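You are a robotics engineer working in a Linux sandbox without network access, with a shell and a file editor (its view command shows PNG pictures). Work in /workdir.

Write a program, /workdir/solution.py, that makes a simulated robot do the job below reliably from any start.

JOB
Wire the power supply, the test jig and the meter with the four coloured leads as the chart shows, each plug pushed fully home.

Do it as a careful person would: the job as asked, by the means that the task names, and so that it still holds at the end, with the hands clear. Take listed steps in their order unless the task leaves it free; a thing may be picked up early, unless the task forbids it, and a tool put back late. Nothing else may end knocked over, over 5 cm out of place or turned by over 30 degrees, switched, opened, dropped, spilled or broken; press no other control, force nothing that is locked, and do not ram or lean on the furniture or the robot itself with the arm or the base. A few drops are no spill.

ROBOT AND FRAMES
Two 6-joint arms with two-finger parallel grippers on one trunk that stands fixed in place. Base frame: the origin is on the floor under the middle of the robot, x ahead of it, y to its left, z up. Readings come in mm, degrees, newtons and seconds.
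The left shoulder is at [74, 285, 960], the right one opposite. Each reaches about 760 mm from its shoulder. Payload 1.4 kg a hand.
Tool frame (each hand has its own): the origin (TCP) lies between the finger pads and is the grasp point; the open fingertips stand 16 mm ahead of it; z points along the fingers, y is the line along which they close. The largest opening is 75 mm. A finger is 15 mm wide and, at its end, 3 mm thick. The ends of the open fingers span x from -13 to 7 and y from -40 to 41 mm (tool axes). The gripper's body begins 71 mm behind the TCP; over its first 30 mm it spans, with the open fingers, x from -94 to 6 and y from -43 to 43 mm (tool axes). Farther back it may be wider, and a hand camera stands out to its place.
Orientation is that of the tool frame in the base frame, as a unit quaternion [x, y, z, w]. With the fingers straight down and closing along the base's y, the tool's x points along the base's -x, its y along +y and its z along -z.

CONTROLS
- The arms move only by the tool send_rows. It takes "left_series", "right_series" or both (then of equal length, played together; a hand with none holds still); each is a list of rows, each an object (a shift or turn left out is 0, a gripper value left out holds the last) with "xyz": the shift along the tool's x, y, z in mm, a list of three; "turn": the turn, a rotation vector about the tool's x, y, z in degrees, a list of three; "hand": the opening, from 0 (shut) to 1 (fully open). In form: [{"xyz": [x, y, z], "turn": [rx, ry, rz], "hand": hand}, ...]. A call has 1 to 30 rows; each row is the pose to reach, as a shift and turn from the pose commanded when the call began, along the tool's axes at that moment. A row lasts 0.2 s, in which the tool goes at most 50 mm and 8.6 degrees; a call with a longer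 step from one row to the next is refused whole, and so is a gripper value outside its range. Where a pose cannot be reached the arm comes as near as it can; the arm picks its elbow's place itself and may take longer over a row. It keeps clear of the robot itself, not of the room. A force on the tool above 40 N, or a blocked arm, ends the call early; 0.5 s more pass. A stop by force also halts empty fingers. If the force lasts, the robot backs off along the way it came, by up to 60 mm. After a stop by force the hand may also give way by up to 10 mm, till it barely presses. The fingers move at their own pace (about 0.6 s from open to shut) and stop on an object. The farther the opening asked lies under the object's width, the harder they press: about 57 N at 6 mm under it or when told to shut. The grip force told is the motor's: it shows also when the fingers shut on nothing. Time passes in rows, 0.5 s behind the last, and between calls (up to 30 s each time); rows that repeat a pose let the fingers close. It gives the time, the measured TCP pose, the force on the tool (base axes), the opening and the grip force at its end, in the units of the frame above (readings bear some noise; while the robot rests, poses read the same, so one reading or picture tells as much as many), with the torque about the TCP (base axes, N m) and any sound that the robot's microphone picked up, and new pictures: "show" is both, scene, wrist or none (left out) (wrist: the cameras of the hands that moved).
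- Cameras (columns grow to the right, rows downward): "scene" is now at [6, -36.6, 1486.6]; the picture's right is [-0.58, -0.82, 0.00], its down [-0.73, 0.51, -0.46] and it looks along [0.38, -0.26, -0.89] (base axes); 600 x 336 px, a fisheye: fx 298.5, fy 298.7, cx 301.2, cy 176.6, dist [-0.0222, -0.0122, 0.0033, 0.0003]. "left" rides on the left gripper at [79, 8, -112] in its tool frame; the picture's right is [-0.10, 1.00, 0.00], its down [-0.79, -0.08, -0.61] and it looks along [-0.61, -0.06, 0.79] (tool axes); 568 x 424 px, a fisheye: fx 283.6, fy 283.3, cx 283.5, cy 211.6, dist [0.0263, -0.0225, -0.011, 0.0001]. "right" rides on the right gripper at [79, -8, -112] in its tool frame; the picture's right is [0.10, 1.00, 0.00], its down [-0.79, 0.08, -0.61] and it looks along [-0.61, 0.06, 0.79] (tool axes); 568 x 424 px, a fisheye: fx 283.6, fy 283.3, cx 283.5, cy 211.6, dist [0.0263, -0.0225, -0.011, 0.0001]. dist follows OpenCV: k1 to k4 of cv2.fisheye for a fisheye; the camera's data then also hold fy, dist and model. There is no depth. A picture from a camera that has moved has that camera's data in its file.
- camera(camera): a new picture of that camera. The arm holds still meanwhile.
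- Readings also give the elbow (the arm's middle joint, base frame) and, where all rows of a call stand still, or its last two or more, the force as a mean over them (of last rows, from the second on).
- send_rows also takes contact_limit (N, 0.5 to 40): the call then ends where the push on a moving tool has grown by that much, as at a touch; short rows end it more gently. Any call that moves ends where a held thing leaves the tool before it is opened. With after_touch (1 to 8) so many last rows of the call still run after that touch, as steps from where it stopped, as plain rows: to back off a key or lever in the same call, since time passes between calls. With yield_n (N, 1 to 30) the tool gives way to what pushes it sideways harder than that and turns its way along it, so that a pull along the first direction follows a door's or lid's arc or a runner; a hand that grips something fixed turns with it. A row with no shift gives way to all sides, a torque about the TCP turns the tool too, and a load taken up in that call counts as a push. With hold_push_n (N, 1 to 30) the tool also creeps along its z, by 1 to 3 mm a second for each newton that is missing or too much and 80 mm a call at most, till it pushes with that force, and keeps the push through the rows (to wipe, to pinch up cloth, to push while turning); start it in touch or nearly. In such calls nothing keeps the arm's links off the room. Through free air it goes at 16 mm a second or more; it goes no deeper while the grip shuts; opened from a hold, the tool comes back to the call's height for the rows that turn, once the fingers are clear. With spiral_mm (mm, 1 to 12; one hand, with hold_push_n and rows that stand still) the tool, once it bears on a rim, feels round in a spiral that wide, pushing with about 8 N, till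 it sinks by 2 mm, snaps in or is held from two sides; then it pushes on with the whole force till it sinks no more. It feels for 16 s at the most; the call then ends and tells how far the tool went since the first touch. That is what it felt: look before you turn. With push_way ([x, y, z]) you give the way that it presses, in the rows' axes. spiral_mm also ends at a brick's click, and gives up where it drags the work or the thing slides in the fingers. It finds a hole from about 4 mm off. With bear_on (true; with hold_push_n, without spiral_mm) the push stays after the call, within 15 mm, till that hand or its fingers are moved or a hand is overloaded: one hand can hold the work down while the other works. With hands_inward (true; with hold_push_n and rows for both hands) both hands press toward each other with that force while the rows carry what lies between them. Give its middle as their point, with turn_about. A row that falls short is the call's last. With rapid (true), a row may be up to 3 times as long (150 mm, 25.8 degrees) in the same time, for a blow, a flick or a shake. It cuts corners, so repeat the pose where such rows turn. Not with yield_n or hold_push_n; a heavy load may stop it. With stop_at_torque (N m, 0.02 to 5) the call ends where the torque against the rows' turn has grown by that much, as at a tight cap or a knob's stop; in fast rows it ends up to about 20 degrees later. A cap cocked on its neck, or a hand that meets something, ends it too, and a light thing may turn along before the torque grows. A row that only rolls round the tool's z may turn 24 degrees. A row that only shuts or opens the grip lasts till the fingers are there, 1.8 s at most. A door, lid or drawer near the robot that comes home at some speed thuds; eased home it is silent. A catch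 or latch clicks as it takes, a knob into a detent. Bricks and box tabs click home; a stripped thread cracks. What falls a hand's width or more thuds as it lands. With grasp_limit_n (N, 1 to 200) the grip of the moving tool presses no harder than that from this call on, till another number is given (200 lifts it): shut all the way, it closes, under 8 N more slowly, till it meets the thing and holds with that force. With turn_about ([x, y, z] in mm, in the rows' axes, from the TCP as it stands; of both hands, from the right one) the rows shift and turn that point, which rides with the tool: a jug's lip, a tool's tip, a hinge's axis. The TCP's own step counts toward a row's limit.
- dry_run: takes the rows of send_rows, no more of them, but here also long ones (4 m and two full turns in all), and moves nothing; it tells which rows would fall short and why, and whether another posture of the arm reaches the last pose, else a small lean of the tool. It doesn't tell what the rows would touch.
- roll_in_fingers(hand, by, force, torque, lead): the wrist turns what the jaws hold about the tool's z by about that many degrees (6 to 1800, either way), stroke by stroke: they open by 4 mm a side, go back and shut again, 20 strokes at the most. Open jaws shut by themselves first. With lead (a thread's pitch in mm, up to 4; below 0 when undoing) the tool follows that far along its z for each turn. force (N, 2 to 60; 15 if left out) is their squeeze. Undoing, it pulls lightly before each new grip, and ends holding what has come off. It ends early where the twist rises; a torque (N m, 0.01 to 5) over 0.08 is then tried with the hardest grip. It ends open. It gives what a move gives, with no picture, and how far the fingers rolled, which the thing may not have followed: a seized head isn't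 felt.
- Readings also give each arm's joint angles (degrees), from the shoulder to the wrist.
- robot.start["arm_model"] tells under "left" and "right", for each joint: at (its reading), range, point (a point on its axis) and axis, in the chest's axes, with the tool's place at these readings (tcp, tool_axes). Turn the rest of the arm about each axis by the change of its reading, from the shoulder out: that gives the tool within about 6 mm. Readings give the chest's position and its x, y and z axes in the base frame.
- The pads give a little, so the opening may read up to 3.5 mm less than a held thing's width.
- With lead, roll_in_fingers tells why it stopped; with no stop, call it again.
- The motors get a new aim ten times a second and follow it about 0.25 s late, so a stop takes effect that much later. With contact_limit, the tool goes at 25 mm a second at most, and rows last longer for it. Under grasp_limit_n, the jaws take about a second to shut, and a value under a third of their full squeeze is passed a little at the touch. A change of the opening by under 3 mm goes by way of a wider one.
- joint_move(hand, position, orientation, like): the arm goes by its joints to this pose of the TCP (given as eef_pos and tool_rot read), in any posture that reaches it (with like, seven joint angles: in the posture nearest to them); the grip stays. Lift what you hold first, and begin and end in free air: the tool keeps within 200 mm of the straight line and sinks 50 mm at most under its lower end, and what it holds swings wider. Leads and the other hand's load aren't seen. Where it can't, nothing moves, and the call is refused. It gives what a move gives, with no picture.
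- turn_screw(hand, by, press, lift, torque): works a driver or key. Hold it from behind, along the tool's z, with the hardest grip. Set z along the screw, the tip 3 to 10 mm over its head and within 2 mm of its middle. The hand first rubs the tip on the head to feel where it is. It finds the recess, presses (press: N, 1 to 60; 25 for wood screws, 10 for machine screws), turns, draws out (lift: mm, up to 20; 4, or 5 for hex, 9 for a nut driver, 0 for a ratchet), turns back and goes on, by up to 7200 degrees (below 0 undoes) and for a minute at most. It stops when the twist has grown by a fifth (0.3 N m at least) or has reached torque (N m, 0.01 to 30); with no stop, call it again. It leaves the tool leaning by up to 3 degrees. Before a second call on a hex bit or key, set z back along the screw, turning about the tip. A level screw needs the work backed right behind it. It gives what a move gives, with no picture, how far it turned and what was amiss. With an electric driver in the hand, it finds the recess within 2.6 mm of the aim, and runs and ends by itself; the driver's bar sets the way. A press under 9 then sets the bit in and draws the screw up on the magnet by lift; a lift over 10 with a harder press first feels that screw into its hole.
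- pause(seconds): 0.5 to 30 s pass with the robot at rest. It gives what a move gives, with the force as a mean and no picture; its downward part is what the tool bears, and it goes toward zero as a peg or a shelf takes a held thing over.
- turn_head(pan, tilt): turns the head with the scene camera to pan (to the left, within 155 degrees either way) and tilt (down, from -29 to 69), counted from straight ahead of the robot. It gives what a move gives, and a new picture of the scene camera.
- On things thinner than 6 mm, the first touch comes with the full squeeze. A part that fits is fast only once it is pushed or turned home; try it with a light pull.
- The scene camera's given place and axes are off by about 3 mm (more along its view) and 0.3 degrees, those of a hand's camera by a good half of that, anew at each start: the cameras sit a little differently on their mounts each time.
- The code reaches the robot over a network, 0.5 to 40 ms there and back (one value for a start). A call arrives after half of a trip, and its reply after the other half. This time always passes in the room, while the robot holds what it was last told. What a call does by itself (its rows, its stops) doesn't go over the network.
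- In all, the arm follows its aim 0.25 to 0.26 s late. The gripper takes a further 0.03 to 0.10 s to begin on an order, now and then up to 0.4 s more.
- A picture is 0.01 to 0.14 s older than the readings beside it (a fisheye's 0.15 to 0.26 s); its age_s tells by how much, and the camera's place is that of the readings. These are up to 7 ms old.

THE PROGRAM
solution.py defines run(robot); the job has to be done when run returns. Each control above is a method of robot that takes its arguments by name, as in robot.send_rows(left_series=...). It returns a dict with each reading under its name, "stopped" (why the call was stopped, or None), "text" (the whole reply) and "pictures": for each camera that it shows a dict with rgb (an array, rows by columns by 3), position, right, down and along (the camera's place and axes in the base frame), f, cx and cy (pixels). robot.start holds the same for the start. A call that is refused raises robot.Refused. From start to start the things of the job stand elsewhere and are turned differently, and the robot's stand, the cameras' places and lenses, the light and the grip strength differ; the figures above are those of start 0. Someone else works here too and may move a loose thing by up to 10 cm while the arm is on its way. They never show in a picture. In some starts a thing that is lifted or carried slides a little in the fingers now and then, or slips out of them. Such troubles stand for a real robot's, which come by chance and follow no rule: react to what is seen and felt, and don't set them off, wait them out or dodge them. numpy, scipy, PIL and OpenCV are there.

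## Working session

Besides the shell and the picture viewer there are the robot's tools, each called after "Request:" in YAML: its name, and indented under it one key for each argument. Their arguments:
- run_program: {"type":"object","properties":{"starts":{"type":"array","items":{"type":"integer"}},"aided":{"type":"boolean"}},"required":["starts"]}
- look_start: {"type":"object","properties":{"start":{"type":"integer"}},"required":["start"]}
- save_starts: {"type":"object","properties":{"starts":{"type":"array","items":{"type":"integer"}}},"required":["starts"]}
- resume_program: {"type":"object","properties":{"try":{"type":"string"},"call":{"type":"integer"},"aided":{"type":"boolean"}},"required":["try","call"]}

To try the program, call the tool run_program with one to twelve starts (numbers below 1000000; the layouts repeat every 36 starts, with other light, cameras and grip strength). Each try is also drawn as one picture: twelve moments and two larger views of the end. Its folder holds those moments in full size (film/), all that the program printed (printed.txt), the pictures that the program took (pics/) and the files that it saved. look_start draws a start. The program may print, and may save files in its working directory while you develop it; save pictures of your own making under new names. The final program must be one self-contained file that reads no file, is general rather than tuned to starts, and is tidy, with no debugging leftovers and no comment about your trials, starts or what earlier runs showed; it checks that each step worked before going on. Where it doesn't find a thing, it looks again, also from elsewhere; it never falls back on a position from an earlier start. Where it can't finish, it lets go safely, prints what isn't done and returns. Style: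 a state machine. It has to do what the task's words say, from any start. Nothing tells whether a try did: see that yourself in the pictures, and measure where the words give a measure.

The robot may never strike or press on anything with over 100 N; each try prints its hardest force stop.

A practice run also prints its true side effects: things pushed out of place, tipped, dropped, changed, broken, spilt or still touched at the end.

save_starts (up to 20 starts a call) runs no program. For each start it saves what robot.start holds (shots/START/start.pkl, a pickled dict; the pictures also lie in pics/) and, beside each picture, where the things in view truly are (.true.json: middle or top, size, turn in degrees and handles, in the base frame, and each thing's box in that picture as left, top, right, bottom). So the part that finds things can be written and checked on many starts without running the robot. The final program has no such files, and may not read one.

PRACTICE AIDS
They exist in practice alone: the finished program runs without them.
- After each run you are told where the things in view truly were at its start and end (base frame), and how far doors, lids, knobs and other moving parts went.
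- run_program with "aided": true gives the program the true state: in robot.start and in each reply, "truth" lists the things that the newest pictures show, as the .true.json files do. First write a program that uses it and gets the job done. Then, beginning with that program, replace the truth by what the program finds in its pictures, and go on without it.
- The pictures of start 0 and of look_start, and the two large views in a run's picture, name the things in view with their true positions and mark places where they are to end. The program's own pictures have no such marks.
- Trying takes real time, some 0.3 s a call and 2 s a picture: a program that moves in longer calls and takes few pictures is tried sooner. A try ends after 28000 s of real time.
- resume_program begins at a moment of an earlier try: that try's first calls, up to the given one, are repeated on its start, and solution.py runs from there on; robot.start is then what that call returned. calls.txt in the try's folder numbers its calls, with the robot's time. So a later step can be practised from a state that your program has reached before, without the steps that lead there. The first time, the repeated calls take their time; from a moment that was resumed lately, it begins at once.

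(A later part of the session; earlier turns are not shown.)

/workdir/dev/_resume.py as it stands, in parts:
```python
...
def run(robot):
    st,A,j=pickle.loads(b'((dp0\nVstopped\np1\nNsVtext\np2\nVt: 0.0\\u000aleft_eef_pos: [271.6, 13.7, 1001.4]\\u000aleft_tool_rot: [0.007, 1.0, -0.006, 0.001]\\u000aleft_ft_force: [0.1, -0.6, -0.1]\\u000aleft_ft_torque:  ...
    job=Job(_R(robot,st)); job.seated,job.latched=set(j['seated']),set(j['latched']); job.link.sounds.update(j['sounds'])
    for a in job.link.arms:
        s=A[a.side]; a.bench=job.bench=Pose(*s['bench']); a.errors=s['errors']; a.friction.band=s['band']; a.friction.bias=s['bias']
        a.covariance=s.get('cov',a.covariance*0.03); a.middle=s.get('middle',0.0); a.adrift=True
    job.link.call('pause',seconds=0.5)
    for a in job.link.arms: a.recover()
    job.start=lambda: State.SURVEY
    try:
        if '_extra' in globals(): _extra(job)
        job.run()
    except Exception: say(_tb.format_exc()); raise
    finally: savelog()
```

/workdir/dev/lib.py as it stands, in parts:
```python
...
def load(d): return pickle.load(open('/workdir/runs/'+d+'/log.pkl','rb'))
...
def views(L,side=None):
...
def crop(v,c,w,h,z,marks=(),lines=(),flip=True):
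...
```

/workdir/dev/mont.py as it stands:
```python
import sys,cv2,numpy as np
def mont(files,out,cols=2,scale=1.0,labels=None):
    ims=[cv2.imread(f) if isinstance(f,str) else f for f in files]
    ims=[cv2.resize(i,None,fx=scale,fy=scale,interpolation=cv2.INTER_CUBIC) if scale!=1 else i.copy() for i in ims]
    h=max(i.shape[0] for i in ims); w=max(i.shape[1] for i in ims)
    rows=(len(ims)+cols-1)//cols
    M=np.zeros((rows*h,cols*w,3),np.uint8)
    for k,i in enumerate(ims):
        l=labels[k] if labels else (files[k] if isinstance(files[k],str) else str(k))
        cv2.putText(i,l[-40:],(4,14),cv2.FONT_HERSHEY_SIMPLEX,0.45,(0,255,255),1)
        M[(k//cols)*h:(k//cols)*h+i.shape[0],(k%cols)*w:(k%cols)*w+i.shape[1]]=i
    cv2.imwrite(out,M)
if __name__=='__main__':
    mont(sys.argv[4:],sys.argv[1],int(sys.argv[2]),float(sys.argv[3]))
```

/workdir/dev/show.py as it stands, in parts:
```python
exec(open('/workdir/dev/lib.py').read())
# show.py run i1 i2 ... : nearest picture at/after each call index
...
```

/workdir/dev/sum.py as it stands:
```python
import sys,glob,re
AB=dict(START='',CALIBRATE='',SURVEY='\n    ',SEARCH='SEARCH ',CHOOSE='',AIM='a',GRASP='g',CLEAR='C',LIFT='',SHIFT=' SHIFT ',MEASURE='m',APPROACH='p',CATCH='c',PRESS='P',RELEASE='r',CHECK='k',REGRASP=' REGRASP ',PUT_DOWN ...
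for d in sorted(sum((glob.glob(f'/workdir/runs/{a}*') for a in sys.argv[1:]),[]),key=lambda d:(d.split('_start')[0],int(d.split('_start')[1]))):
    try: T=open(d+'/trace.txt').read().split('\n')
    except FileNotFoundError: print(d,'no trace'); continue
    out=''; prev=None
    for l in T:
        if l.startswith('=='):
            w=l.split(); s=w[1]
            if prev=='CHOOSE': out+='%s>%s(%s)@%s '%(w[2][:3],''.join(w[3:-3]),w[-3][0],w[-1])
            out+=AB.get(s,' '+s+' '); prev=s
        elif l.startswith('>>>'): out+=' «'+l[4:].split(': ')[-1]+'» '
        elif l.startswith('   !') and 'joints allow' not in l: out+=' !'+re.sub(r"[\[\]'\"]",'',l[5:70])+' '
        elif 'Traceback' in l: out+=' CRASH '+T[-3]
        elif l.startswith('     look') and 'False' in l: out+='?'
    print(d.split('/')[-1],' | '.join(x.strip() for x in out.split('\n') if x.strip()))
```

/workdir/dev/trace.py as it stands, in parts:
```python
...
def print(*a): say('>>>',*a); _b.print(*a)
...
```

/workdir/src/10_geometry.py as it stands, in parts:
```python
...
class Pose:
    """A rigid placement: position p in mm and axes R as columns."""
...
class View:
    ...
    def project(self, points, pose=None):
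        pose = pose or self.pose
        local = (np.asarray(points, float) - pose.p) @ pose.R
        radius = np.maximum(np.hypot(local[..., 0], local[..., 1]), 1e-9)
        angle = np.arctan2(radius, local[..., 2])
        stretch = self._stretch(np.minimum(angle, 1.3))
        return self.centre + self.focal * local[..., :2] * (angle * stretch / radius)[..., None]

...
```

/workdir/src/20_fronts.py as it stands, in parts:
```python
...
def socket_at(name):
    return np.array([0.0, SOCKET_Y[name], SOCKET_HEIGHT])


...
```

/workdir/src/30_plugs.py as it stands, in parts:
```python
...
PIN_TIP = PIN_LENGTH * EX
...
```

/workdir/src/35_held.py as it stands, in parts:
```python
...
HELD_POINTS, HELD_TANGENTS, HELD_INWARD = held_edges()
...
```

```bash
cd /workdir && python3 dev/sum.py 029 && grep -v "^     look\|find " runs/029_start13/trace.txt | cut -c1-170 | head -150
```

```text
029_start13 yel>VOLT(r)@7 a SHIFT a SHIFT a «not where it was seen» | !43 heard: thud yel>VOLT(r)@45 ag?mppcP !78 stopped in row 5 (right hand): the arm was blocked; the comm WppcPrk | I I REGRASP Prk | I I REGRASP Prk | I I REGRASP Prk | I REGRASP Prk | I REGRASP Prk | I F
== START None None None i 4
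   bench [ 533.49 -102.91  743.11]
== SURVEY None None None i 4
   loose {'yellow': ['[-33 -307 -53]']}
== CHOOSE None None None i 7
== AIM yellow VOLT right i 7
   fit_plug yellow [-33.1 -303.3 6.6] hd -47 d [0.6 -1.3 0.5] [0.5 4.5 -2.5] share 0.84 loc True
   clutter 173 behind 42 lean 0
== SHIFT yellow VOLT right i 10
   lower True 1 [-0.2 0.2 -0.1]
   shifted to [-32 -275 -47]
== AIM yellow VOLT right i 19
   fit_plug yellow [-33.5 -278.8 6.6] hd -51 d [0.2 -0.5 0.4] [0.7 1.7 1.2] share 0.88 loc True
   clutter 0 behind 0 lean 0
== SHIFT yellow VOLT right i 23
   lower True 1 [0.1 0.5 0.2]
   shifted to [-34 -279 -51]
== AIM yellow VOLT right i 39
>>> yellow plug for VOLT: not where it was seen
   clutter 0 behind 0 lean 0
== SURVEY yellow VOLT right i 42
   ! 43 ['heard: thud']
   loose {'yellow': ['[-204 -360 -90]']}
== CHOOSE yellow VOLT right i 45
== AIM yellow VOLT right i 45
   fit_plug yellow [-203.4 -360.4 6.4] hd -91 d [0.7 0.2 0.3] [1.2 3.7 -1.0] share 0.86 loc True
   clutter 0 behind 0 lean -8
== GRASP yellow VOLT right i 50
   fit_plug yellow [-202.1 -363.8 4.3] hd -91 d [3.4 1.4 -1.8] [2.0 -0.5 -0.4] share 0.98 loc False
   lower True 3 [-2.4 -0.3 -1.2]
   held [-0.2 0.0 1.0] open 11.9
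== LIFT yellow VOLT right i 56
== MEASURE yellow VOLT right i 57
   fit_held yellow tip [-0.1 0.6 1.4] pitch -3.2 [0.53 0.58 0.67 0.68 0.32 0.44] loc True
== APPROACH yellow VOLT right i 62
   tip [-4.3 -1.8 2.2] seen [-4.1 -1.7 2.9] open 11.9
== APPROACH yellow VOLT right i 65
   tip [-3.8 0.4 2.0] seen [-3.7 0.2 2.5] open 11.9
== CATCH yellow VOLT right i 68
   tip [6.0 -0.1 1.6] seen [-3.7 0.2 2.5] open 11.9
== PRESS yellow VOLT right i 69
     F 3 True [8.5 -0.5 3.1] 
     F 6 True [9.4 -0.7 3.9] 
     F 8 True [10.2 -0.8 4.3] 
     F 10 True [11.0 -0.7 5.1] 
     F 12 True [11.5 -0.7 5.4] 
     F 14 True [11.8 -0.7 5.4] 
     F 16 True [12.7 -0.8 6.1] 
     F 18 True [13.2 -0.5 6.6] 
     F 20 True [13.3 -0.5 6.6] 
     F 22 False [9.3 -0.6 3.1] 
     F 0.0 True [8.3 -0.4 2.8] 
   ! 78 ['stopped in row 5 (right hand): the arm was blocked; the commanded pose is now the measured one']
   tip [8.3 -0.4 2.8] seen [-3.7 0.2 2.5] open 11.9
== WITHDRAW yellow VOLT right i 80
     F -2 True [-2.4 0.2 -4.8] 
== APPROACH yellow VOLT right i 82
   tip [0.2 1.9 5.3] seen [0.2 1.8 5.6] open 11.9
== APPROACH yellow VOLT right i 85
   tip [-1.8 -0.6 2.7] seen [-1.6 -0.2 3.0] open 11.9
== CATCH yellow VOLT right i 88
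   tip [8.0 -0.2 1.7] seen [-1.6 -0.2 3.0] open 11.9
== PRESS yellow VOLT right i 89
     F 3 True [11.4 -0.1 0.5] 
     F 6 True [15.3 -0.2 1.1] 
     F 8 True [18.1 -0.3 1.6] 
     F 10 True [19.2 -0.3 2.0] 
     F 12 True [20.6 -0.0 2.3] 
     F 14 True [21.5 -0.1 2.5] 
     F 16 True [24.7 -0.0 3.2] snap
     F 10.0 True [23.4 -0.1 1.8] 
     F 2.0 True [21.9 0.6 0.5] 
   tip [21.9 0.6 0.5] seen [-1.6 -0.2 3.0] open 11.9
== RELEASE yellow VOLT right i 98
== CHECK yellow VOLT right i 100
   gap VOLT 0.6 True
== SURVEY yellow VOLT right i 104
   loose {'yellow': ['[-204 -360 -90]']}
== INSPECT yellow VOLT right i 104
   gap 0 V -0.6 True
== INSPECT black 0 V right i 110
   gap IN - 0.6 True
   gap IN - 1.6 True
== REGRASP black IN - right i 118
== PRESS black IN - right i 122
     F 3 True [13.9 -0.6 1.5] 
     F 6 True [15.1 -1.1 2.0] 
     F 8 True [15.2 -1.6 2.1] 
     F 10 True [16.3 -1.9 3.0] 
     F 12 True [16.8 -2.3 3.4] 
     F 14 True [17.4 -3.1 3.3] 
     F 16 True [17.8 -3.4 3.4] 
     F 18 True [18.4 -3.8 3.7] 
     F 20 True [19.2 -4.1 4.4] 
     F 22 True [19.5 -4.4 4.7] 
     F 0.0 True [16.1 -2.8 2.2] 
   tip [16.1 -2.8 2.2] seen [-1.6 -0.2 3.0] open 11.6
== RELEASE black IN - right i 133
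== CHECK black IN - right i 135
   gap IN - 0.2 True
== SURVEY black IN - right i 138
   loose {'yellow': ['[-204 -360 -90]']}
== INSPECT black IN - right i 138
   gap 24 V -0.6 True
== INSPECT red 24 V right i 143
   gap IN + 0.4 True
   gap IN + 0.6 True
== REGRASP red IN + right i 151
== PRESS red IN + right i 155
     F 3 True [14.3 -0.4 1.4] 
     F 6 True [14.8 -1.0 1.3] 
     F 8 True [15.6 -1.2 2.0] 
     F 10 True [16.0 -1.9 2.1] 
     F 12 True [16.6 -2.0 2.6] 
     F 14 True [16.8 -2.7 2.4] 
     F 16 True [17.8 -2.7 3.2] 
     F 18 True [18.2 -3.2 3.5] 
     F 20 True [18.6 -3.6 3.7] 
     F 22 True [19.0 -3.9 3.9] 
     F 0.0 True [15.6 -2.7 1.0] 
   tip [15.6 -2.7 1.0] seen [-1.6 -0.2 3.0] open 11.6
== RELEASE red IN + right i 166
== CHECK red IN + right i 168
   gap IN + 0.1 True
== SURVEY red IN + right i 171
   loose {'yellow': ['[-204 -360 -90]']}
== INSPECT red IN + right i 171
   gap C -0.3 True
== INSPECT blue C right i 174
   gap COM 0.9 True
   gap COM 0.6 True
== REGRASP blue COM right i 180
== PRESS blue COM right i 184
     F 3 True [14.7 1.2 2.0] 
     F 6 True [15.3 1.3 2.2] 
     F 8 True [15.7 1.4 2.5] 
     F 10 True [16.4 1.5 2.6] 
     F 12 True [17.7 1.7 3.2] 
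     F 14 True [18.0 1.8 3.0] 
     F 16 True [18.2 1.8 3.1] 
     F 18 True [18.5 1.7 3.2] 
     F 20 True [18.9 2.1 3.2] 
     F 22 True [19.2 2.2 3.3] 
     F 0.0 True [16.8 3.2 0.8] 
   tip [16.8 3.2 0.8] seen [-1.6 -0.2 3.0] open 11.6
== RELEASE blue COM right i 195
== CHECK blue COM right i 197
   gap COM 0.1 True
== SURVEY blue COM right i 200
   loose {'yellow': ['[-204 -360 -90]']}
```

View /workdir/runs/029_start13/film.png

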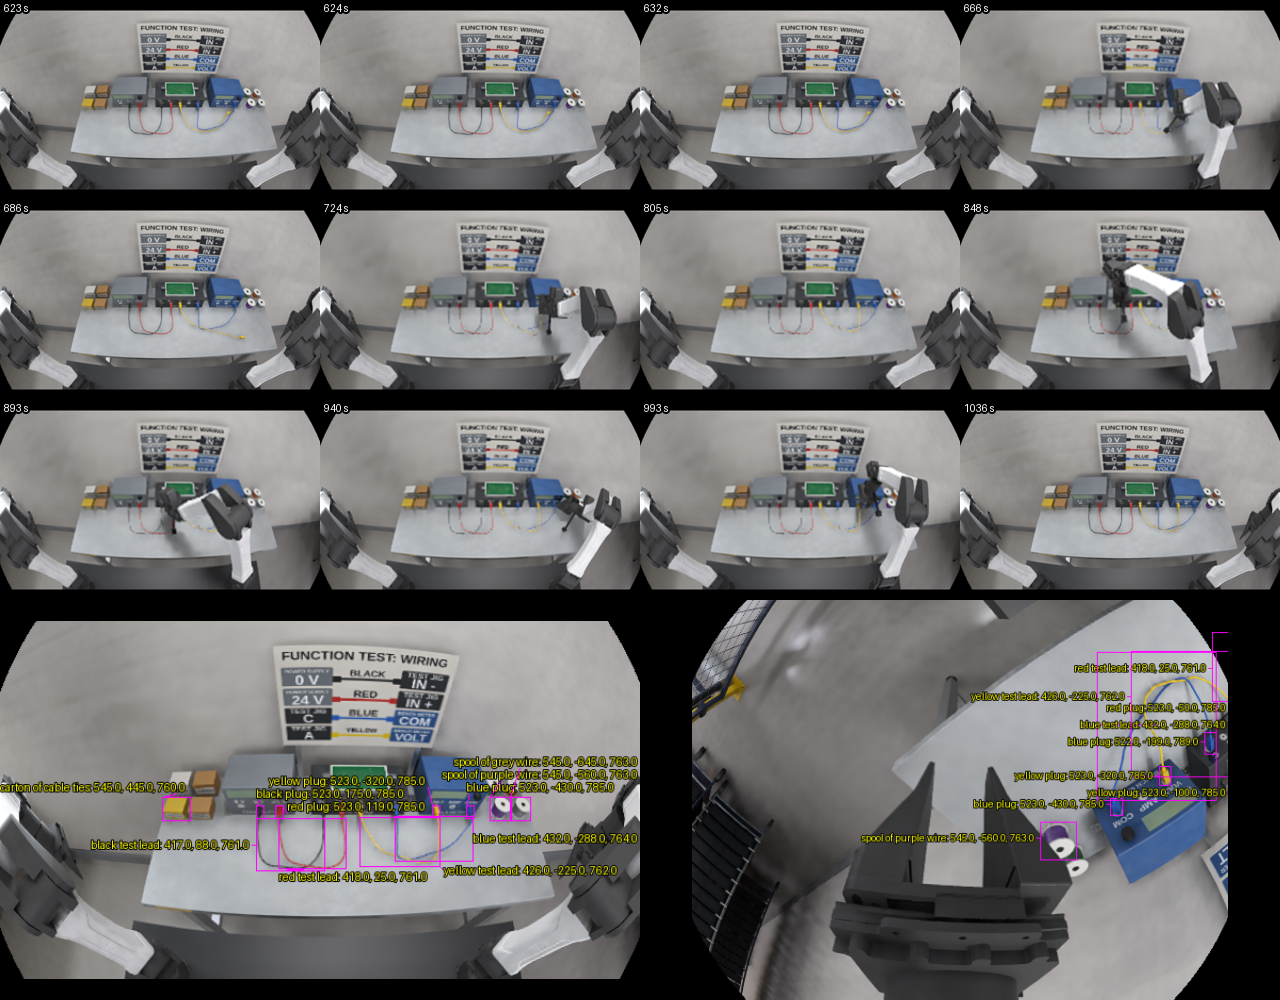

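```bash
cd /workdir && cat dev/show.py dev/lib.py | head -70; python3 - <<'EOF'
exec(open('/workdir/dev/lib.py').read())
L=load('029_start13')
for i in range(5,46):
    n,k,r=L[i]
    if n=='dry_run': print(i,n,r['text'][:100].replace('\n',' ')); continue
    print(i,n,r.get('right_eef_pos'),r.get('right_opening'),r.get('heard'),r['job']['state'] if 'job' in r else '')
for i in range(171,176): print(i,L[i][0])
EOF
tail -32 runs/029_start13/trace.txt | cut -c1-120
```

```text
exec(open('/workdir/dev/lib.py').read())
# show.py run i1 i2 ... : nearest picture at/after each call index
L=load(sys.argv[1]); ims=[]
for a in sys.argv[2:]:
    for i in range(int(a),len(L)):
        ps=L[i][2].get('pictures') or {}
        if ps:
            cam,p=list(ps.items())[0]; im=np.asarray(p['rgb'])
            if cam=='scene': im=cv2.resize(im[110:300,120:480],None,fx=568/360,fy=568/360,interpolation=cv2.INTER_CUBIC); im=np.vstack([im,np.zeros((424-len(im),568,3),np.uint8)])
            else: im=im[::-1,::-1]
            im=bgr(im); cv2.putText(im,'%d %s'%(i,L[i][2].get('job',{}).get('state','')),(5,18),0,0.6,(0,255,255),2); ims.append(im); break
n=min(3,len(ims)) if len(ims)!=4 else 2
while len(ims)%n: ims.append(np.zeros_like(ims[0]))
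cv2.imwrite('/workdir/v/a.png',np.vstack([np.hstack(ims[k:k+n]) for k in range(0,len(ims),n)]))
import glob,pickle,sys,time
sys.path.insert(0,'/workdir/dev')
for _f in sorted(glob.glob('/workdir/src/[0-9]*.py')): exec(compile(open(_f).read(),_f,'exec'))
from mont import mont
np.set_printoptions(precision=2,suppress=True,linewidth=200)
def load(d): return pickle.load(open('/workdir/runs/'+d+'/log.pkl','rb'))
def pics(log,cam): return [r['pictures'][cam] for n,k,r in log if cam in r.get('pictures',{})]
def bgr(i): return np.ascontiguousarray(np.clip(i,0,255).astype(np.uint8)[...,::-1])
def views(L,side=None):
    out=[]
    for i,(n,k,r) in enumerate(L):
        if 'view' in r and (side is None or k['camera']==side):
            v=View(r['pictures'][k['camera']],Pose(*r['view'][:2])); v.located=r['view'][2]; v.state=r['state']; v.side=k['camera']; v.i=i; v.note=r.get('note',{}); v.truth=r.get('truth')
            v.mount=Pose(*r['state'][v.side]['mount']); v.tool=v.pose@v.mount.inv(); out.append(v)
            v.opening=[x for _,_,x in L[:i+1] if v.side+'_opening' in x][-1][v.side+'_opening']
            for sd in (-1,1): v.block(v.tool((FINGER+v.opening/2*EY)*[1,sd,1]))
    return out
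def crop(v,c,w,h,z,marks=(),lines=(),flip=True):
    x0,y0=int(round(c[0]-w/2)),int(round(c[1]-h/2))
    A=np.array([[z,0,-x0*z+z/2-.5],[0,z,-y0*z+z/2-.5]],float)
    im=bgr(cv2.warpAffine(v.rgb,A,(int(w*z),int(h*z)),flags=cv2.INTER_CUBIC))
    T=lambda p:tuple(int(round(a*8)) for a in A@[p[0],p[1],1])
    for pts,col in marks:
        for p in np.reshape(pts,(-1,2)): cv2.circle(im,T(p),14,col,-1,cv2.LINE_AA,3)
    for pts,col in lines:
        for a,b in zip(pts[:-1],pts[1:]): cv2.line(im,T(a),T(b),col,1,cv2.LINE_AA,3)
    return im[::-1,::-1].copy() if flip else im
def grid_img(v,frame,a,b,ra,rb,res,step=10,gamma=1.0):
    """plane through frame.p with axes a (right), b (up) in frame coordinates"""
    A=frame.R@a; Bv=frame.R@b
    o=frame.p+A*ra[0]+Bv*rb[1]; size=(int((ra[1]-ra[0])/res),int((rb[1]-rb[0])/res))
    im=v.flatten(v.rgb,o,A*res,-Bv*res,size)[0]; im=bgr(255*(im/255)**gamma)
    for x in range(int(math.ceil(ra[0]/step))*step,int(ra[1]),step):
        cv2.putText(im,str(x),(int((x-ra[0])/res)-8,size[1]-4),0,0.35,(0,0,255),1)
        for y in range(int(math.ceil(rb[0]/step))*step,int(rb[1]),step):
            cv2.circle(im,(int(round((x-ra[0])/res)),int(round((rb[1]-y)/res))),1,(0,255,0) if x==0 or y==0 else (0,0,255),-1)
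    for y in range(int(math.ceil(rb[0]/step))*step,int(rb[1]),step): cv2.putText(im,str(y),(0,int((rb[1]-y)/res)+4),0,0.35,(0,0,255),1)
    return im
def plug_crop(v,c,P,w=100,h=70,z=4,maps=False):
    pts,tg,ow=outline(P.inv()(v.pose.p))
    u=v
    if maps:
        import copy; u=copy.copy(v); u.rgb=np.repeat(colour_maps(v)[c][...,None],3,2)*170+30
    return crop(u,v.project(P(BODY_CENTRE)),w,h,z,[(v.project(P(pts)),(0,255,0)),(v.project(P(PIN_TIP)),(255,0,255))])
5 send_rows [201.0, -520.1, 997.9] 29.6 None SURVEY
6 turn_head [201.0, -520.2, 998.0] 29.6 None SURVEY
7 dry_run every row is in reach
8 send_rows [501.0, -394.0, 865.4] 29.6 None AIM
9 camera None None None AIM
10 dry_run every row is in reach
11 dry_run every row is in reach
12 dry_run every row is in reach
13 send_rows [458.2, -353.5, 775.3] 16.7 None SHIFT
14 send_rows [458.3, -353.2, 757.8] 16.7 None SHIFT
15 send_rows [458.0, -353.1, 757.5] 1.0 None SHIFT
16 send_rows [461.2, -325.0, 760.0] 1.0 None SHIFT
17 send_rows [461.1, -325.8, 760.5] 17.0 None SHIFT
18 send_rows [461.9, -328.7, 821.6] 17.0 None SHIFT
19 dry_run every row is in reach
20 send_rows [501.2, -367.0, 866.5] 29.9 None AIM
21 camera None None None AIM
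22 dry_run every row is in reach
23 dry_run every row is in reach
24 dry_run every row is in reach
25 dry_run every row is in reach
26 dry_run every row is in reach
27 dry_run every row is in reach
28 dry_run every row is in reach
29 dry_run every row is in reach
30 dry_run every row is in reach
31 dry_run every row is in reach
32 dry_run every row is in reach
33 send_rows [468.3, -333.9, 776.1] 17.0 None SHIFT
34 send_rows [467.7, -334.0, 758.2] 17.0 None SHIFT
35 send_rows [467.6, -334.0, 758.0] 0.0 None SHIFT
36 send_rows [441.0, -304.2, 759.0] 0.0 None SHIFT
37 send_rows [441.1, -304.6, 759.2] 17.0 None SHIFT
38 send_rows [440.5, -307.7, 819.7] 17.0 None SHIFT
39 dry_run every row is in reach
40 send_rows [500.2, -369.8, 866.3] 29.9 None AIM
41 camera None None None AIM
42 send_rows [499.1, -369.5, 882.4] 29.9 None SURVEY
43 send_rows [200.8, -519.4, 999.0] 29.9 thud SURVEY
44 turn_head [200.8, -519.5, 999.1] 29.9 None SURVEY
45 dry_run every row is in reach
171 dry_run
172 send_rows
173 camera
174 dry_run
175 send_rows
     look 225 True [0.3 -0.1 0.4 -0.0 -0.0 -0.1] 
   gap A 0.1 True
== SURVEY yellow A right i 226
   loose {'yellow': ['[-204 -360 -90]']}
== INSPECT yellow A right i 226
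     look 228 True [-0.8 -0.3 -0.2 -0.1 0.2 0.0] 
   gap VOLT 0.6 True
     look 231 True [-0.9 0.1 -0.6 -0.1 0.2 0.1] 
   gap VOLT 1.0 True
== REGRASP yellow VOLT right i 232
     look 233 True [0.5 -0.1 0.8 -0.0 -0.2 -0.0] 
== PRESS yellow VOLT right i 236
     F 3 True [12.6 -0.1 -1.2] 
     F 6 True [13.3 -0.0 -0.9] 
     F 8 True [13.8 0.1 -0.0] 
     F 10 True [14.7 0.1 0.2] 
     F 12 True [15.2 0.3 0.5] 
     F 14 True [16.0 0.2 1.1] 
     F 16 True [16.7 0.2 1.8] 
     F 18 True [16.7 0.2 2.0] 
     F 20 True [17.4 0.2 2.7] 
     F 22 True [18.0 0.4 3.1] 
     F 0.0 True [12.9 0.5 -1.5] 
   tip [12.9 0.5 -1.5] seen [-1.6 -0.2 3.0] open 11.6
== RELEASE yellow VOLT right i 247
== CHECK yellow VOLT right i 249
     look 251 True [0.3 0.1 0.1 0.1 -0.0 0.0] 
   gap VOLT 0.1 True
== SURVEY yellow VOLT right i 252
   loose {'yellow': ['[-204 -360 -90]']}
== INSPECT yellow VOLT right i 252
== FINISH yellow VOLT right i 252
```

```bash
cd /workdir && python3 dev/show.py 029_start13 9 21 41 44 173 49
```

```text
(no output)
```

View /workdir/v/a.png

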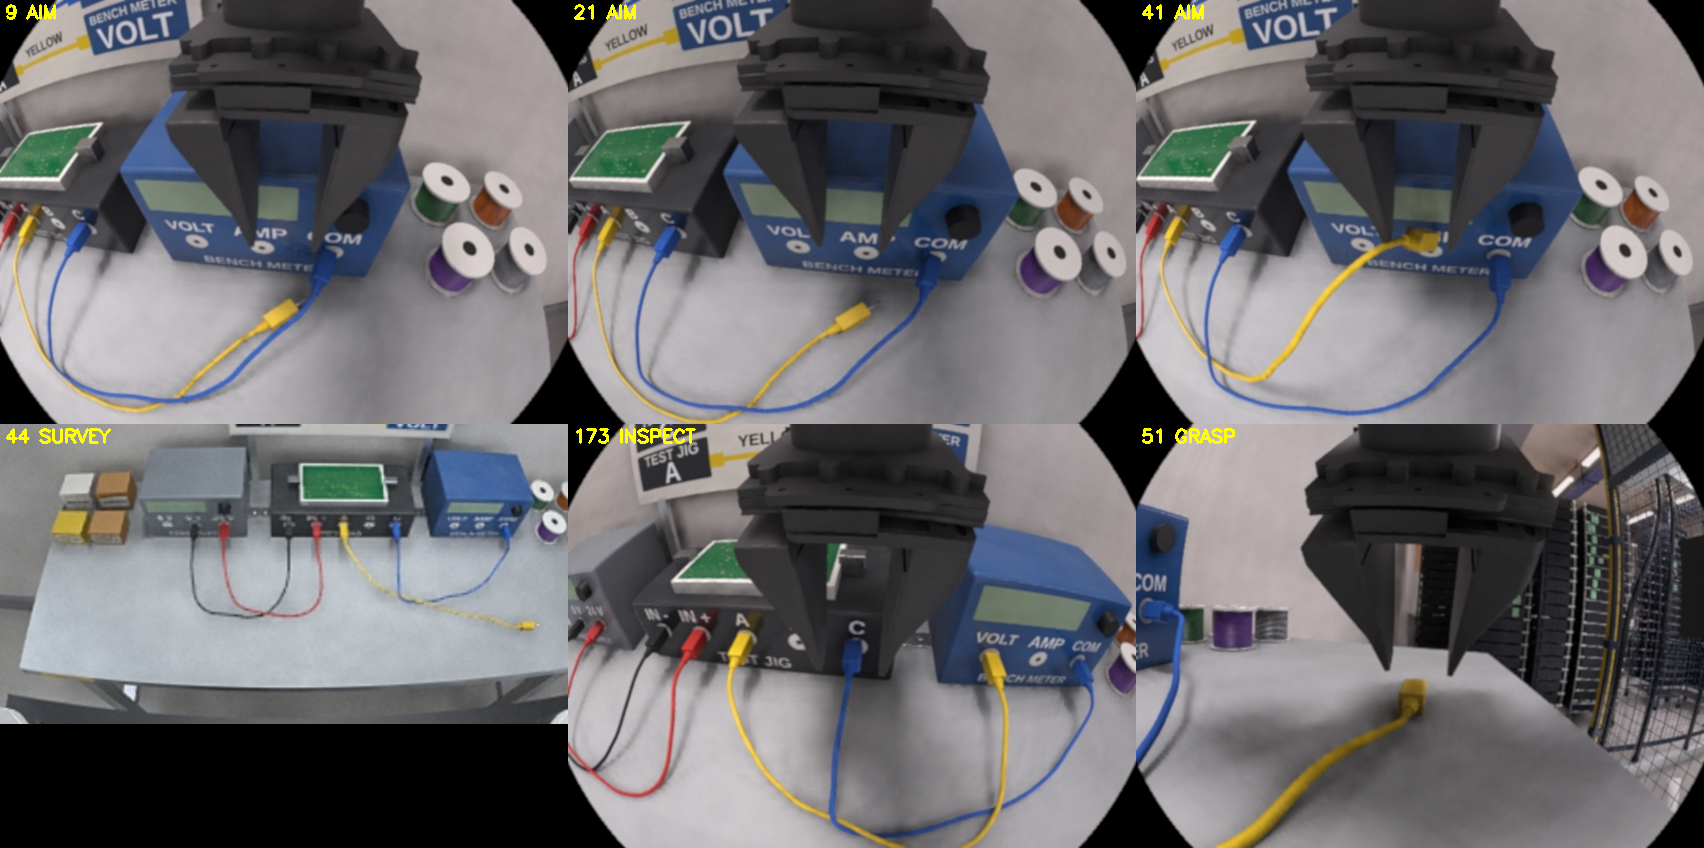

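```bash
cd /workdir && python3 - <<'EOF'
exec(open('/workdir/dev/lib.py').read())
L=load('029_start13')
ims=[]
for v in views(L):
    if v.i in (58,59,61,64,67,84,87):
        j=L[v.i][2]['job']; H=Pose(*j['held']); P=v.tool@H
        c=v.project(P(np.array([-5,0,0.])))
        im=crop(v,c,110,130,4,[(v.project(P(PIN_TIP)),(255,0,255)),(v.project(socket_at('VOLT')),(0,255,0)),(v.project(P(HELD_POINTS.reshape(-1,3))),(0,0,255))])
        cv2.putText(im,str(v.i),(5,18),0,0.6,(0,255,255),2); ims.append(im)
while len(ims)%3: ims.append(np.zeros_like(ims[0]))
cv2.imwrite('v/a.png',np.vstack([np.hstack(ims[k:k+3]) for k in range(0,len(ims),3)]))
for i in range(66,98):
    r=L[i][2]
    if 'right_ft_force' in r: print(i,r['right_eef_pos'],r['right_ft_force'],r['right_opening'],[t['middle'] if 'middle' in t else t for t in (r.get('truth') or []) if 'yellow plug' in t['name']])
    elif r.get('truth'): print(i,[t for t in r['truth'] if 'yellow plug' in t['name']])
EOF
sed -n 1,5p runs/029_start13/calls.txt; tail -3 runs/029_start13/calls.txt
```

```text
66 [491.5, -317.8, 796.9] [-6.9, -1.3, 2.7] 11.9 [{'name': 'yellow plug', 'centre': [523.0, -100.0, 785.0], 'size': [13.0, 13.0, 52.0], 'yaw': -89.0, 'tilt': 90, 'foot_top_z': [778.0, 792.0]}, {'name': 'yellow plug', 'centre': [498.0, -320.0, 789.0], 'size': [13.0, 13.0, 52.0], 'yaw': -165.0, 'tilt': 88, 'foot_top_z': [781.0, 796.0]}]
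67 [{'name': 'yellow plug', 'centre': [523.0, -100.0, 785.0], 'size': [13.0, 13.0, 52.0], 'yaw': -89.0, 'tilt': 90, 'foot_top_z': [778.0, 792.0]}, {'name': 'yellow plug', 'centre': [498.0, -320.0, 789.0], 'size': [13.0, 13.0, 52.0], 'yaw': -165.0, 'tilt': 88, 'foot_top_z': [781.0, 796.0]}]
68 [501.3, -318.5, 796.5] [-7.3, -0.8, 1.6] 11.9 [{'name': 'yellow plug', 'centre': [523.0, -100.0, 785.0], 'size': [13.0, 13.0, 52.0], 'yaw': -89.0, 'tilt': 90, 'foot_top_z': [778.0, 792.0]}, {'name': 'yellow plug', 'centre': [507.0, -320.0, 788.0], 'size': [13.0, 13.0, 52.0], 'yaw': -166.0, 'tilt': 88, 'foot_top_z': [781.0, 796.0]}]
69 [503.8, -318.9, 798.1] [-11.8, -0.6, 4.1] 11.9 [{'name': 'yellow plug', 'centre': [523.0, -100.0, 785.0], 'size': [13.0, 13.0, 52.0], 'yaw': -89.0, 'tilt': 90, 'foot_top_z': [778.0, 792.0]}, {'name': 'yellow plug', 'centre': [509.0, -321.0, 789.0], 'size': [13.0, 13.0, 52.0], 'yaw': -167.0, 'tilt': 88, 'foot_top_z': [782.0, 797.0]}]
70 [504.7, -318.8, 799.0] [-13.9, 0.5, 2.3] 11.9 [{'name': 'yellow plug', 'centre': [523.0, -100.0, 785.0], 'size': [13.0, 13.0, 52.0], 'yaw': -89.0, 'tilt': 90, 'foot_top_z': [778.0, 792.0]}, {'name': 'yellow plug', 'centre': [509.0, -321.0, 790.0], 'size': [13.0, 13.0, 52.0], 'yaw': -170.0, 'tilt': 87, 'foot_top_z': [782.0, 797.0]}]
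71 [505.6, -318.9, 799.6] [-17.9, -0.2, 3.4] 11.9 [{'name': 'yellow plug', 'centre': [523.0, -100.0, 785.0], 'size': [13.0, 13.0, 52.0], 'yaw': -89.0, 'tilt': 90, 'foot_top_z': [778.0, 792.0]}, {'name': 'yellow plug', 'centre': [509.0, -321.0, 790.0], 'size': [13.0, 13.0, 52.0], 'yaw': -172.0, 'tilt': 87, 'foot_top_z': [782.0, 798.0]}]
72 [505.9, -318.8, 799.9] [-20.5, 0.2, 2.9] 11.9 [{'name': 'yellow plug', 'centre': [523.0, -100.0, 785.0], 'size': [13.0, 13.0, 52.0], 'yaw': -89.0, 'tilt': 90, 'foot_top_z': [778.0, 792.0]}, {'name': 'yellow plug', 'centre': [509.0, -321.0, 790.0], 'size': [13.0, 13.0, 52.0], 'yaw': -172.0, 'tilt': 87, 'foot_top_z': [782.0, 798.0]}]
73 [506.4, -318.8, 800.2] [-21.3, 0.5, 2.4] 11.9 [{'name': 'yellow plug', 'centre': [523.0, -100.0, 785.0], 'size': [13.0, 13.0, 52.0], 'yaw': -89.0, 'tilt': 90, 'foot_top_z': [778.0, 792.0]}, {'name': 'yellow plug', 'centre': [509.0, -321.0, 790.0], 'size': [13.0, 13.0, 52.0], 'yaw': -173.0, 'tilt': 87, 'foot_top_z': [782.0, 798.0]}]
74 [507.1, -318.8, 800.5] [-24.1, 1.0, 1.9] 11.9 [{'name': 'yellow plug', 'centre': [523.0, -100.0, 785.0], 'size': [13.0, 13.0, 52.0], 'yaw': -89.0, 'tilt': 90, 'foot_top_z': [778.0, 792.0]}, {'name': 'yellow plug', 'centre': [509.0, -321.0, 789.0], 'size': [13.0, 13.0, 52.0], 'yaw': -173.0, 'tilt': 87, 'foot_top_z': [781.0, 797.0]}]
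75 [507.6, -318.8, 800.8] [-24.6, 0.9, 2.9] 11.9 [{'name': 'yellow plug', 'centre': [523.0, -100.0, 785.0], 'size': [13.0, 13.0, 52.0], 'yaw': -89.0, 'tilt': 90, 'foot_top_z': [778.0, 792.0]}, {'name': 'yellow plug', 'centre': [509.0, -321.0, 789.0], 'size': [13.0, 13.0, 52.0], 'yaw': -174.0, 'tilt': 87, 'foot_top_z': [781.0, 797.0]}]
76 [508.1, -318.6, 801.2] [-28.3, -0.2, 1.9] 11.9 [{'name': 'yellow plug', 'centre': [523.0, -100.0, 785.0], 'size': [13.0, 13.0, 52.0], 'yaw': -89.0, 'tilt': 90, 'foot_top_z': [778.0, 792.0]}, {'name': 'yellow plug', 'centre': [509.0, -321.0, 789.0], 'size': [13.0, 13.0, 52.0], 'yaw': -174.0, 'tilt': 87, 'foot_top_z': [781.0, 797.0]}]
77 [508.6, -318.5, 801.6] [-31.1, 0.5, 1.5] 11.9 [{'name': 'yellow plug', 'centre': [523.0, -100.0, 785.0], 'size': [13.0, 13.0, 52.0], 'yaw': -89.0, 'tilt': 90, 'foot_top_z': [778.0, 792.0]}, {'name': 'yellow plug', 'centre': [510.0, -321.0, 789.0], 'size': [13.0, 13.0, 52.0], 'yaw': -175.0, 'tilt': 87, 'foot_top_z': [781.0, 797.0]}]
78 [504.7, -318.8, 798.8] [0.1, -0.8, -1.2] 11.9 [{'name': 'yellow plug', 'centre': [523.0, -100.0, 785.0], 'size': [13.0, 13.0, 52.0], 'yaw': -89.0, 'tilt': 90, 'foot_top_z': [778.0, 792.0]}, {'name': 'yellow plug', 'centre': [509.0, -320.0, 789.0], 'size': [13.0, 13.0, 52.0], 'yaw': -176.0, 'tilt': 86, 'foot_top_z': [781.0, 797.0]}]
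79 [503.5, -320.3, 798.3] [1.8, -0.7, 0.8] 11.9 [{'name': 'yellow plug', 'centre': [523.0, -100.0, 785.0], 'size': [13.0, 13.0, 52.0], 'yaw': -89.0, 'tilt': 90, 'foot_top_z': [778.0, 792.0]}, {'name': 'yellow plug', 'centre': [509.0, -321.0, 789.0], 'size': [13.0, 13.0, 52.0], 'yaw': -176.0, 'tilt': 86, 'foot_top_z': [781.0, 797.0]}]
80 [492.5, -320.4, 790.9] [5.7, 0.6, -4.2] 11.9 [{'name': 'yellow plug', 'centre': [523.0, -100.0, 785.0], 'size': [13.0, 13.0, 52.0], 'yaw': -89.0, 'tilt': 90, 'foot_top_z': [778.0, 792.0]}, {'name': 'yellow plug', 'centre': [498.0, -320.0, 781.0], 'size': [13.0, 13.0, 52.0], 'yaw': -178.0, 'tilt': 85, 'foot_top_z': [773.0, 790.0]}]
81 [467.8, -321.6, 797.7] [6.9, 1.2, -3.8] 11.9 [{'name': 'yellow plug', 'centre': [523.0, -100.0, 785.0], 'size': [13.0, 13.0, 52.0], 'yaw': -90.0, 'tilt': 90, 'foot_top_z': [778.0, 792.0]}, {'name': 'yellow plug', 'centre': [474.0, -321.0, 789.0], 'size': [13.0, 13.0, 52.0], 'yaw': -177.0, 'tilt': 88, 'foot_top_z': [781.0, 796.0]}]
82 [483.9, -318.0, 799.0] [-6.9, -2.2, 2.0] 11.9 [{'name': 'yellow plug', 'centre': [523.0, -100.0, 785.0], 'size': [13.0, 13.0, 52.0], 'yaw': -90.0, 'tilt': 90, 'foot_top_z': [778.0, 792.0]}, {'name': 'yellow plug', 'centre': [490.0, -320.0, 791.0], 'size': [13.0, 13.0, 52.0], 'yaw': -164.0, 'tilt': 89, 'foot_top_z': [784.0, 798.0]}]
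83 [495.3, -316.4, 799.2] [-7.1, -0.6, 1.9] 11.9 [{'name': 'yellow plug', 'centre': [523.0, -100.0, 785.0], 'size': [13.0, 13.0, 52.0], 'yaw': -90.0, 'tilt': 90, 'foot_top_z': [778.0, 792.0]}, {'name': 'yellow plug', 'centre': [502.0, -319.0, 791.0], 'size': [13.0, 13.0, 52.0], 'yaw': -161.0, 'tilt': 89, 'foot_top_z': [784.0, 798.0]}]
84 [{'name': 'yellow plug', 'centre': [523.0, -100.0, 785.0], 'size': [13.0, 13.0, 52.0], 'yaw': -90.0, 'tilt': 90, 'foot_top_z': [778.0, 792.0]}, {'name': 'yellow plug', 'centre': [502.0, -319.0, 791.0], 'size': [13.0, 13.0, 52.0], 'yaw': -161.0, 'tilt': 89, 'foot_top_z': [784.0, 798.0]}]
85 [480.2, -320.9, 795.1] [6.2, 1.1, -4.7] 11.9 [{'name': 'yellow plug', 'centre': [523.0, -100.0, 785.0], 'size': [13.0, 13.0, 52.0], 'yaw': -90.0, 'tilt': 90, 'foot_top_z': [778.0, 792.0]}, {'name': 'yellow plug', 'centre': [486.0, -320.0, 786.0], 'size': [13.0, 13.0, 52.0], 'yaw': -176.0, 'tilt': 88, 'foot_top_z': [779.0, 793.0]}]
86 [493.3, -318.9, 796.7] [-6.9, -0.5, 2.0] 11.9 [{'name': 'yellow plug', 'centre': [523.0, -100.0, 785.0], 'size': [13.0, 13.0, 52.0], 'yaw': -90.0, 'tilt': 90, 'foot_top_z': [778.0, 792.0]}, {'name': 'yellow plug', 'centre': [500.0, -321.0, 789.0], 'size': [13.0, 13.0, 52.0], 'yaw': -167.0, 'tilt': 89, 'foot_top_z': [782.0, 796.0]}]
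87 [{'name': 'yellow plug', 'centre': [523.0, -100.0, 785.0], 'size': [13.0, 13.0, 52.0], 'yaw': -90.0, 'tilt': 90, 'foot_top_z': [778.0, 792.0]}, {'name': 'yellow plug', 'centre': [500.0, -321.0, 789.0], 'size': [13.0, 13.0, 52.0], 'yaw': -167.0, 'tilt': 89, 'foot_top_z': [782.0, 796.0]}]
88 [503.1, -318.4, 796.0] [-7.3, -0.8, 1.6] 11.9 [{'name': 'yellow plug', 'centre': [523.0, -100.0, 785.0], 'size': [13.0, 13.0, 52.0], 'yaw': -90.0, 'tilt': 90, 'foot_top_z': [778.0, 792.0]}, {'name': 'yellow plug', 'centre': [509.0, -321.0, 788.0], 'size': [13.0, 13.0, 52.0], 'yaw': -176.0, 'tilt': 88, 'foot_top_z': [780.0, 795.0]}]
89 [506.6, -318.4, 795.1] [-10.0, -0.3, 0.9] 11.9 [{'name': 'yellow plug', 'centre': [523.0, -100.0, 785.0], 'size': [13.0, 13.0, 52.0], 'yaw': -90.0, 'tilt': 90, 'foot_top_z': [778.0, 792.0]}, {'name': 'yellow plug', 'centre': [512.0, -320.0, 786.0], 'size': [13.0, 13.0, 52.0], 'yaw': -178.0, 'tilt': 88, 'foot_top_z': [779.0, 794.0]}]
90 [510.4, -318.4, 795.6] [-11.3, 0.2, 0.6] 11.9 [{'name': 'yellow plug', 'centre': [523.0, -100.0, 785.0], 'size': [13.0, 13.0, 52.0], 'yaw': -90.0, 'tilt': 90, 'foot_top_z': [778.0, 792.0]}, {'name': 'yellow plug', 'centre': [515.0, -320.0, 786.0], 'size': [13.0, 13.0, 52.0], 'yaw': 179.0, 'tilt': 88, 'foot_top_z': [779.0, 794.0]}]
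91 [513.2, -318.5, 796.1] [-17.7, -0.6, 1.6] 11.9 [{'name': 'yellow plug', 'centre': [523.0, -100.0, 785.0], 'size': [13.0, 13.0, 52.0], 'yaw': -90.0, 'tilt': 90, 'foot_top_z': [778.0, 792.0]}, {'name': 'yellow plug', 'centre': [517.0, -320.0, 786.0], 'size': [13.0, 13.0, 52.0], 'yaw': -180.0, 'tilt': 87, 'foot_top_z': [778.0, 794.0]}]
92 [514.3, -318.5, 796.6] [-20.4, -0.9, 0.9] 11.9 [{'name': 'yellow plug', 'centre': [523.0, -100.0, 785.0], 'size': [13.0, 13.0, 52.0], 'yaw': -90.0, 'tilt': 90, 'foot_top_z': [778.0, 792.0]}, {'name': 'yellow plug', 'centre': [518.0, -320.0, 786.0], 'size': [13.0, 13.0, 52.0], 'yaw': 180.0, 'tilt': 87, 'foot_top_z': [778.0, 794.0]}]
93 [515.7, -318.1, 796.9] [-22.3, 0.8, 0.8] 11.9 [{'name': 'yellow plug', 'centre': [523.0, -100.0, 785.0], 'size': [13.0, 13.0, 52.0], 'yaw': -90.0, 'tilt': 90, 'foot_top_z': [778.0, 792.0]}, {'name': 'yellow plug', 'centre': [518.0, -320.0, 786.0], 'size': [13.0, 13.0, 52.0], 'yaw': 180.0, 'tilt': 87, 'foot_top_z': [778.0, 794.0]}]
94 [516.6, -318.2, 797.3] [-24.3, -0.5, 2.9] 11.9 [{'name': 'yellow plug', 'centre': [523.0, -100.0, 785.0], 'size': [13.0, 13.0, 52.0], 'yaw': -90.0, 'tilt': 90, 'foot_top_z': [778.0, 792.0]}, {'name': 'yellow plug', 'centre': [519.0, -320.0, 786.0], 'size': [13.0, 13.0, 52.0], 'yaw': 179.0, 'tilt': 87, 'foot_top_z': [778.0, 794.0]}]
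95 [519.8, -318.1, 797.8] [-24.1, 0.0, -0.4] 11.9 [{'name': 'yellow plug', 'centre': [523.0, -100.0, 785.0], 'size': [13.0, 13.0, 52.0], 'yaw': -90.0, 'tilt': 90, 'foot_top_z': [778.0, 792.0]}, {'name': 'yellow plug', 'centre': [522.0, -320.0, 786.0], 'size': [13.0, 13.0, 52.0], 'yaw': 179.0, 'tilt': 87, 'foot_top_z': [778.0, 794.0]}]
96 [518.6, -318.2, 796.7] [-19.8, -1.4, 2.7] 11.9 [{'name': 'yellow plug', 'centre': [523.0, -100.0, 785.0], 'size': [13.0, 13.0, 52.0], 'yaw': -90.0, 'tilt': 90, 'foot_top_z': [778.0, 792.0]}, {'name': 'yellow plug', 'centre': [522.0, -320.0, 786.0], 'size': [13.0, 13.0, 52.0], 'yaw': 179.0, 'tilt': 87, 'foot_top_z': [778.0, 794.0]}]
97 [517.0, -319.4, 795.6] [-4.9, 0.8, 0.2] 11.9 [{'name': 'yellow plug', 'centre': [523.0, -100.0, 785.0], 'size': [13.0, 13.0, 52.0], 'yaw': -90.0, 'tilt': 90, 'foot_top_z': [778.0, 792.0]}, {'name': 'yellow plug', 'centre': [522.0, -320.0, 786.0], 'size': [13.0, 13.0, 52.0], 'yaw': 179.0, 'tilt': 87, 'foot_top_z': [778.0, 794.0]}]
1 4.6 s send_rows
2 8.1 s send_rows
3 9.5 s turn_head
4 16.1 s send_rows
5 16.1 s camera
593 1030.0 s camera
594 1032.0 s send_rows
595 1035.5 s send_rows
```

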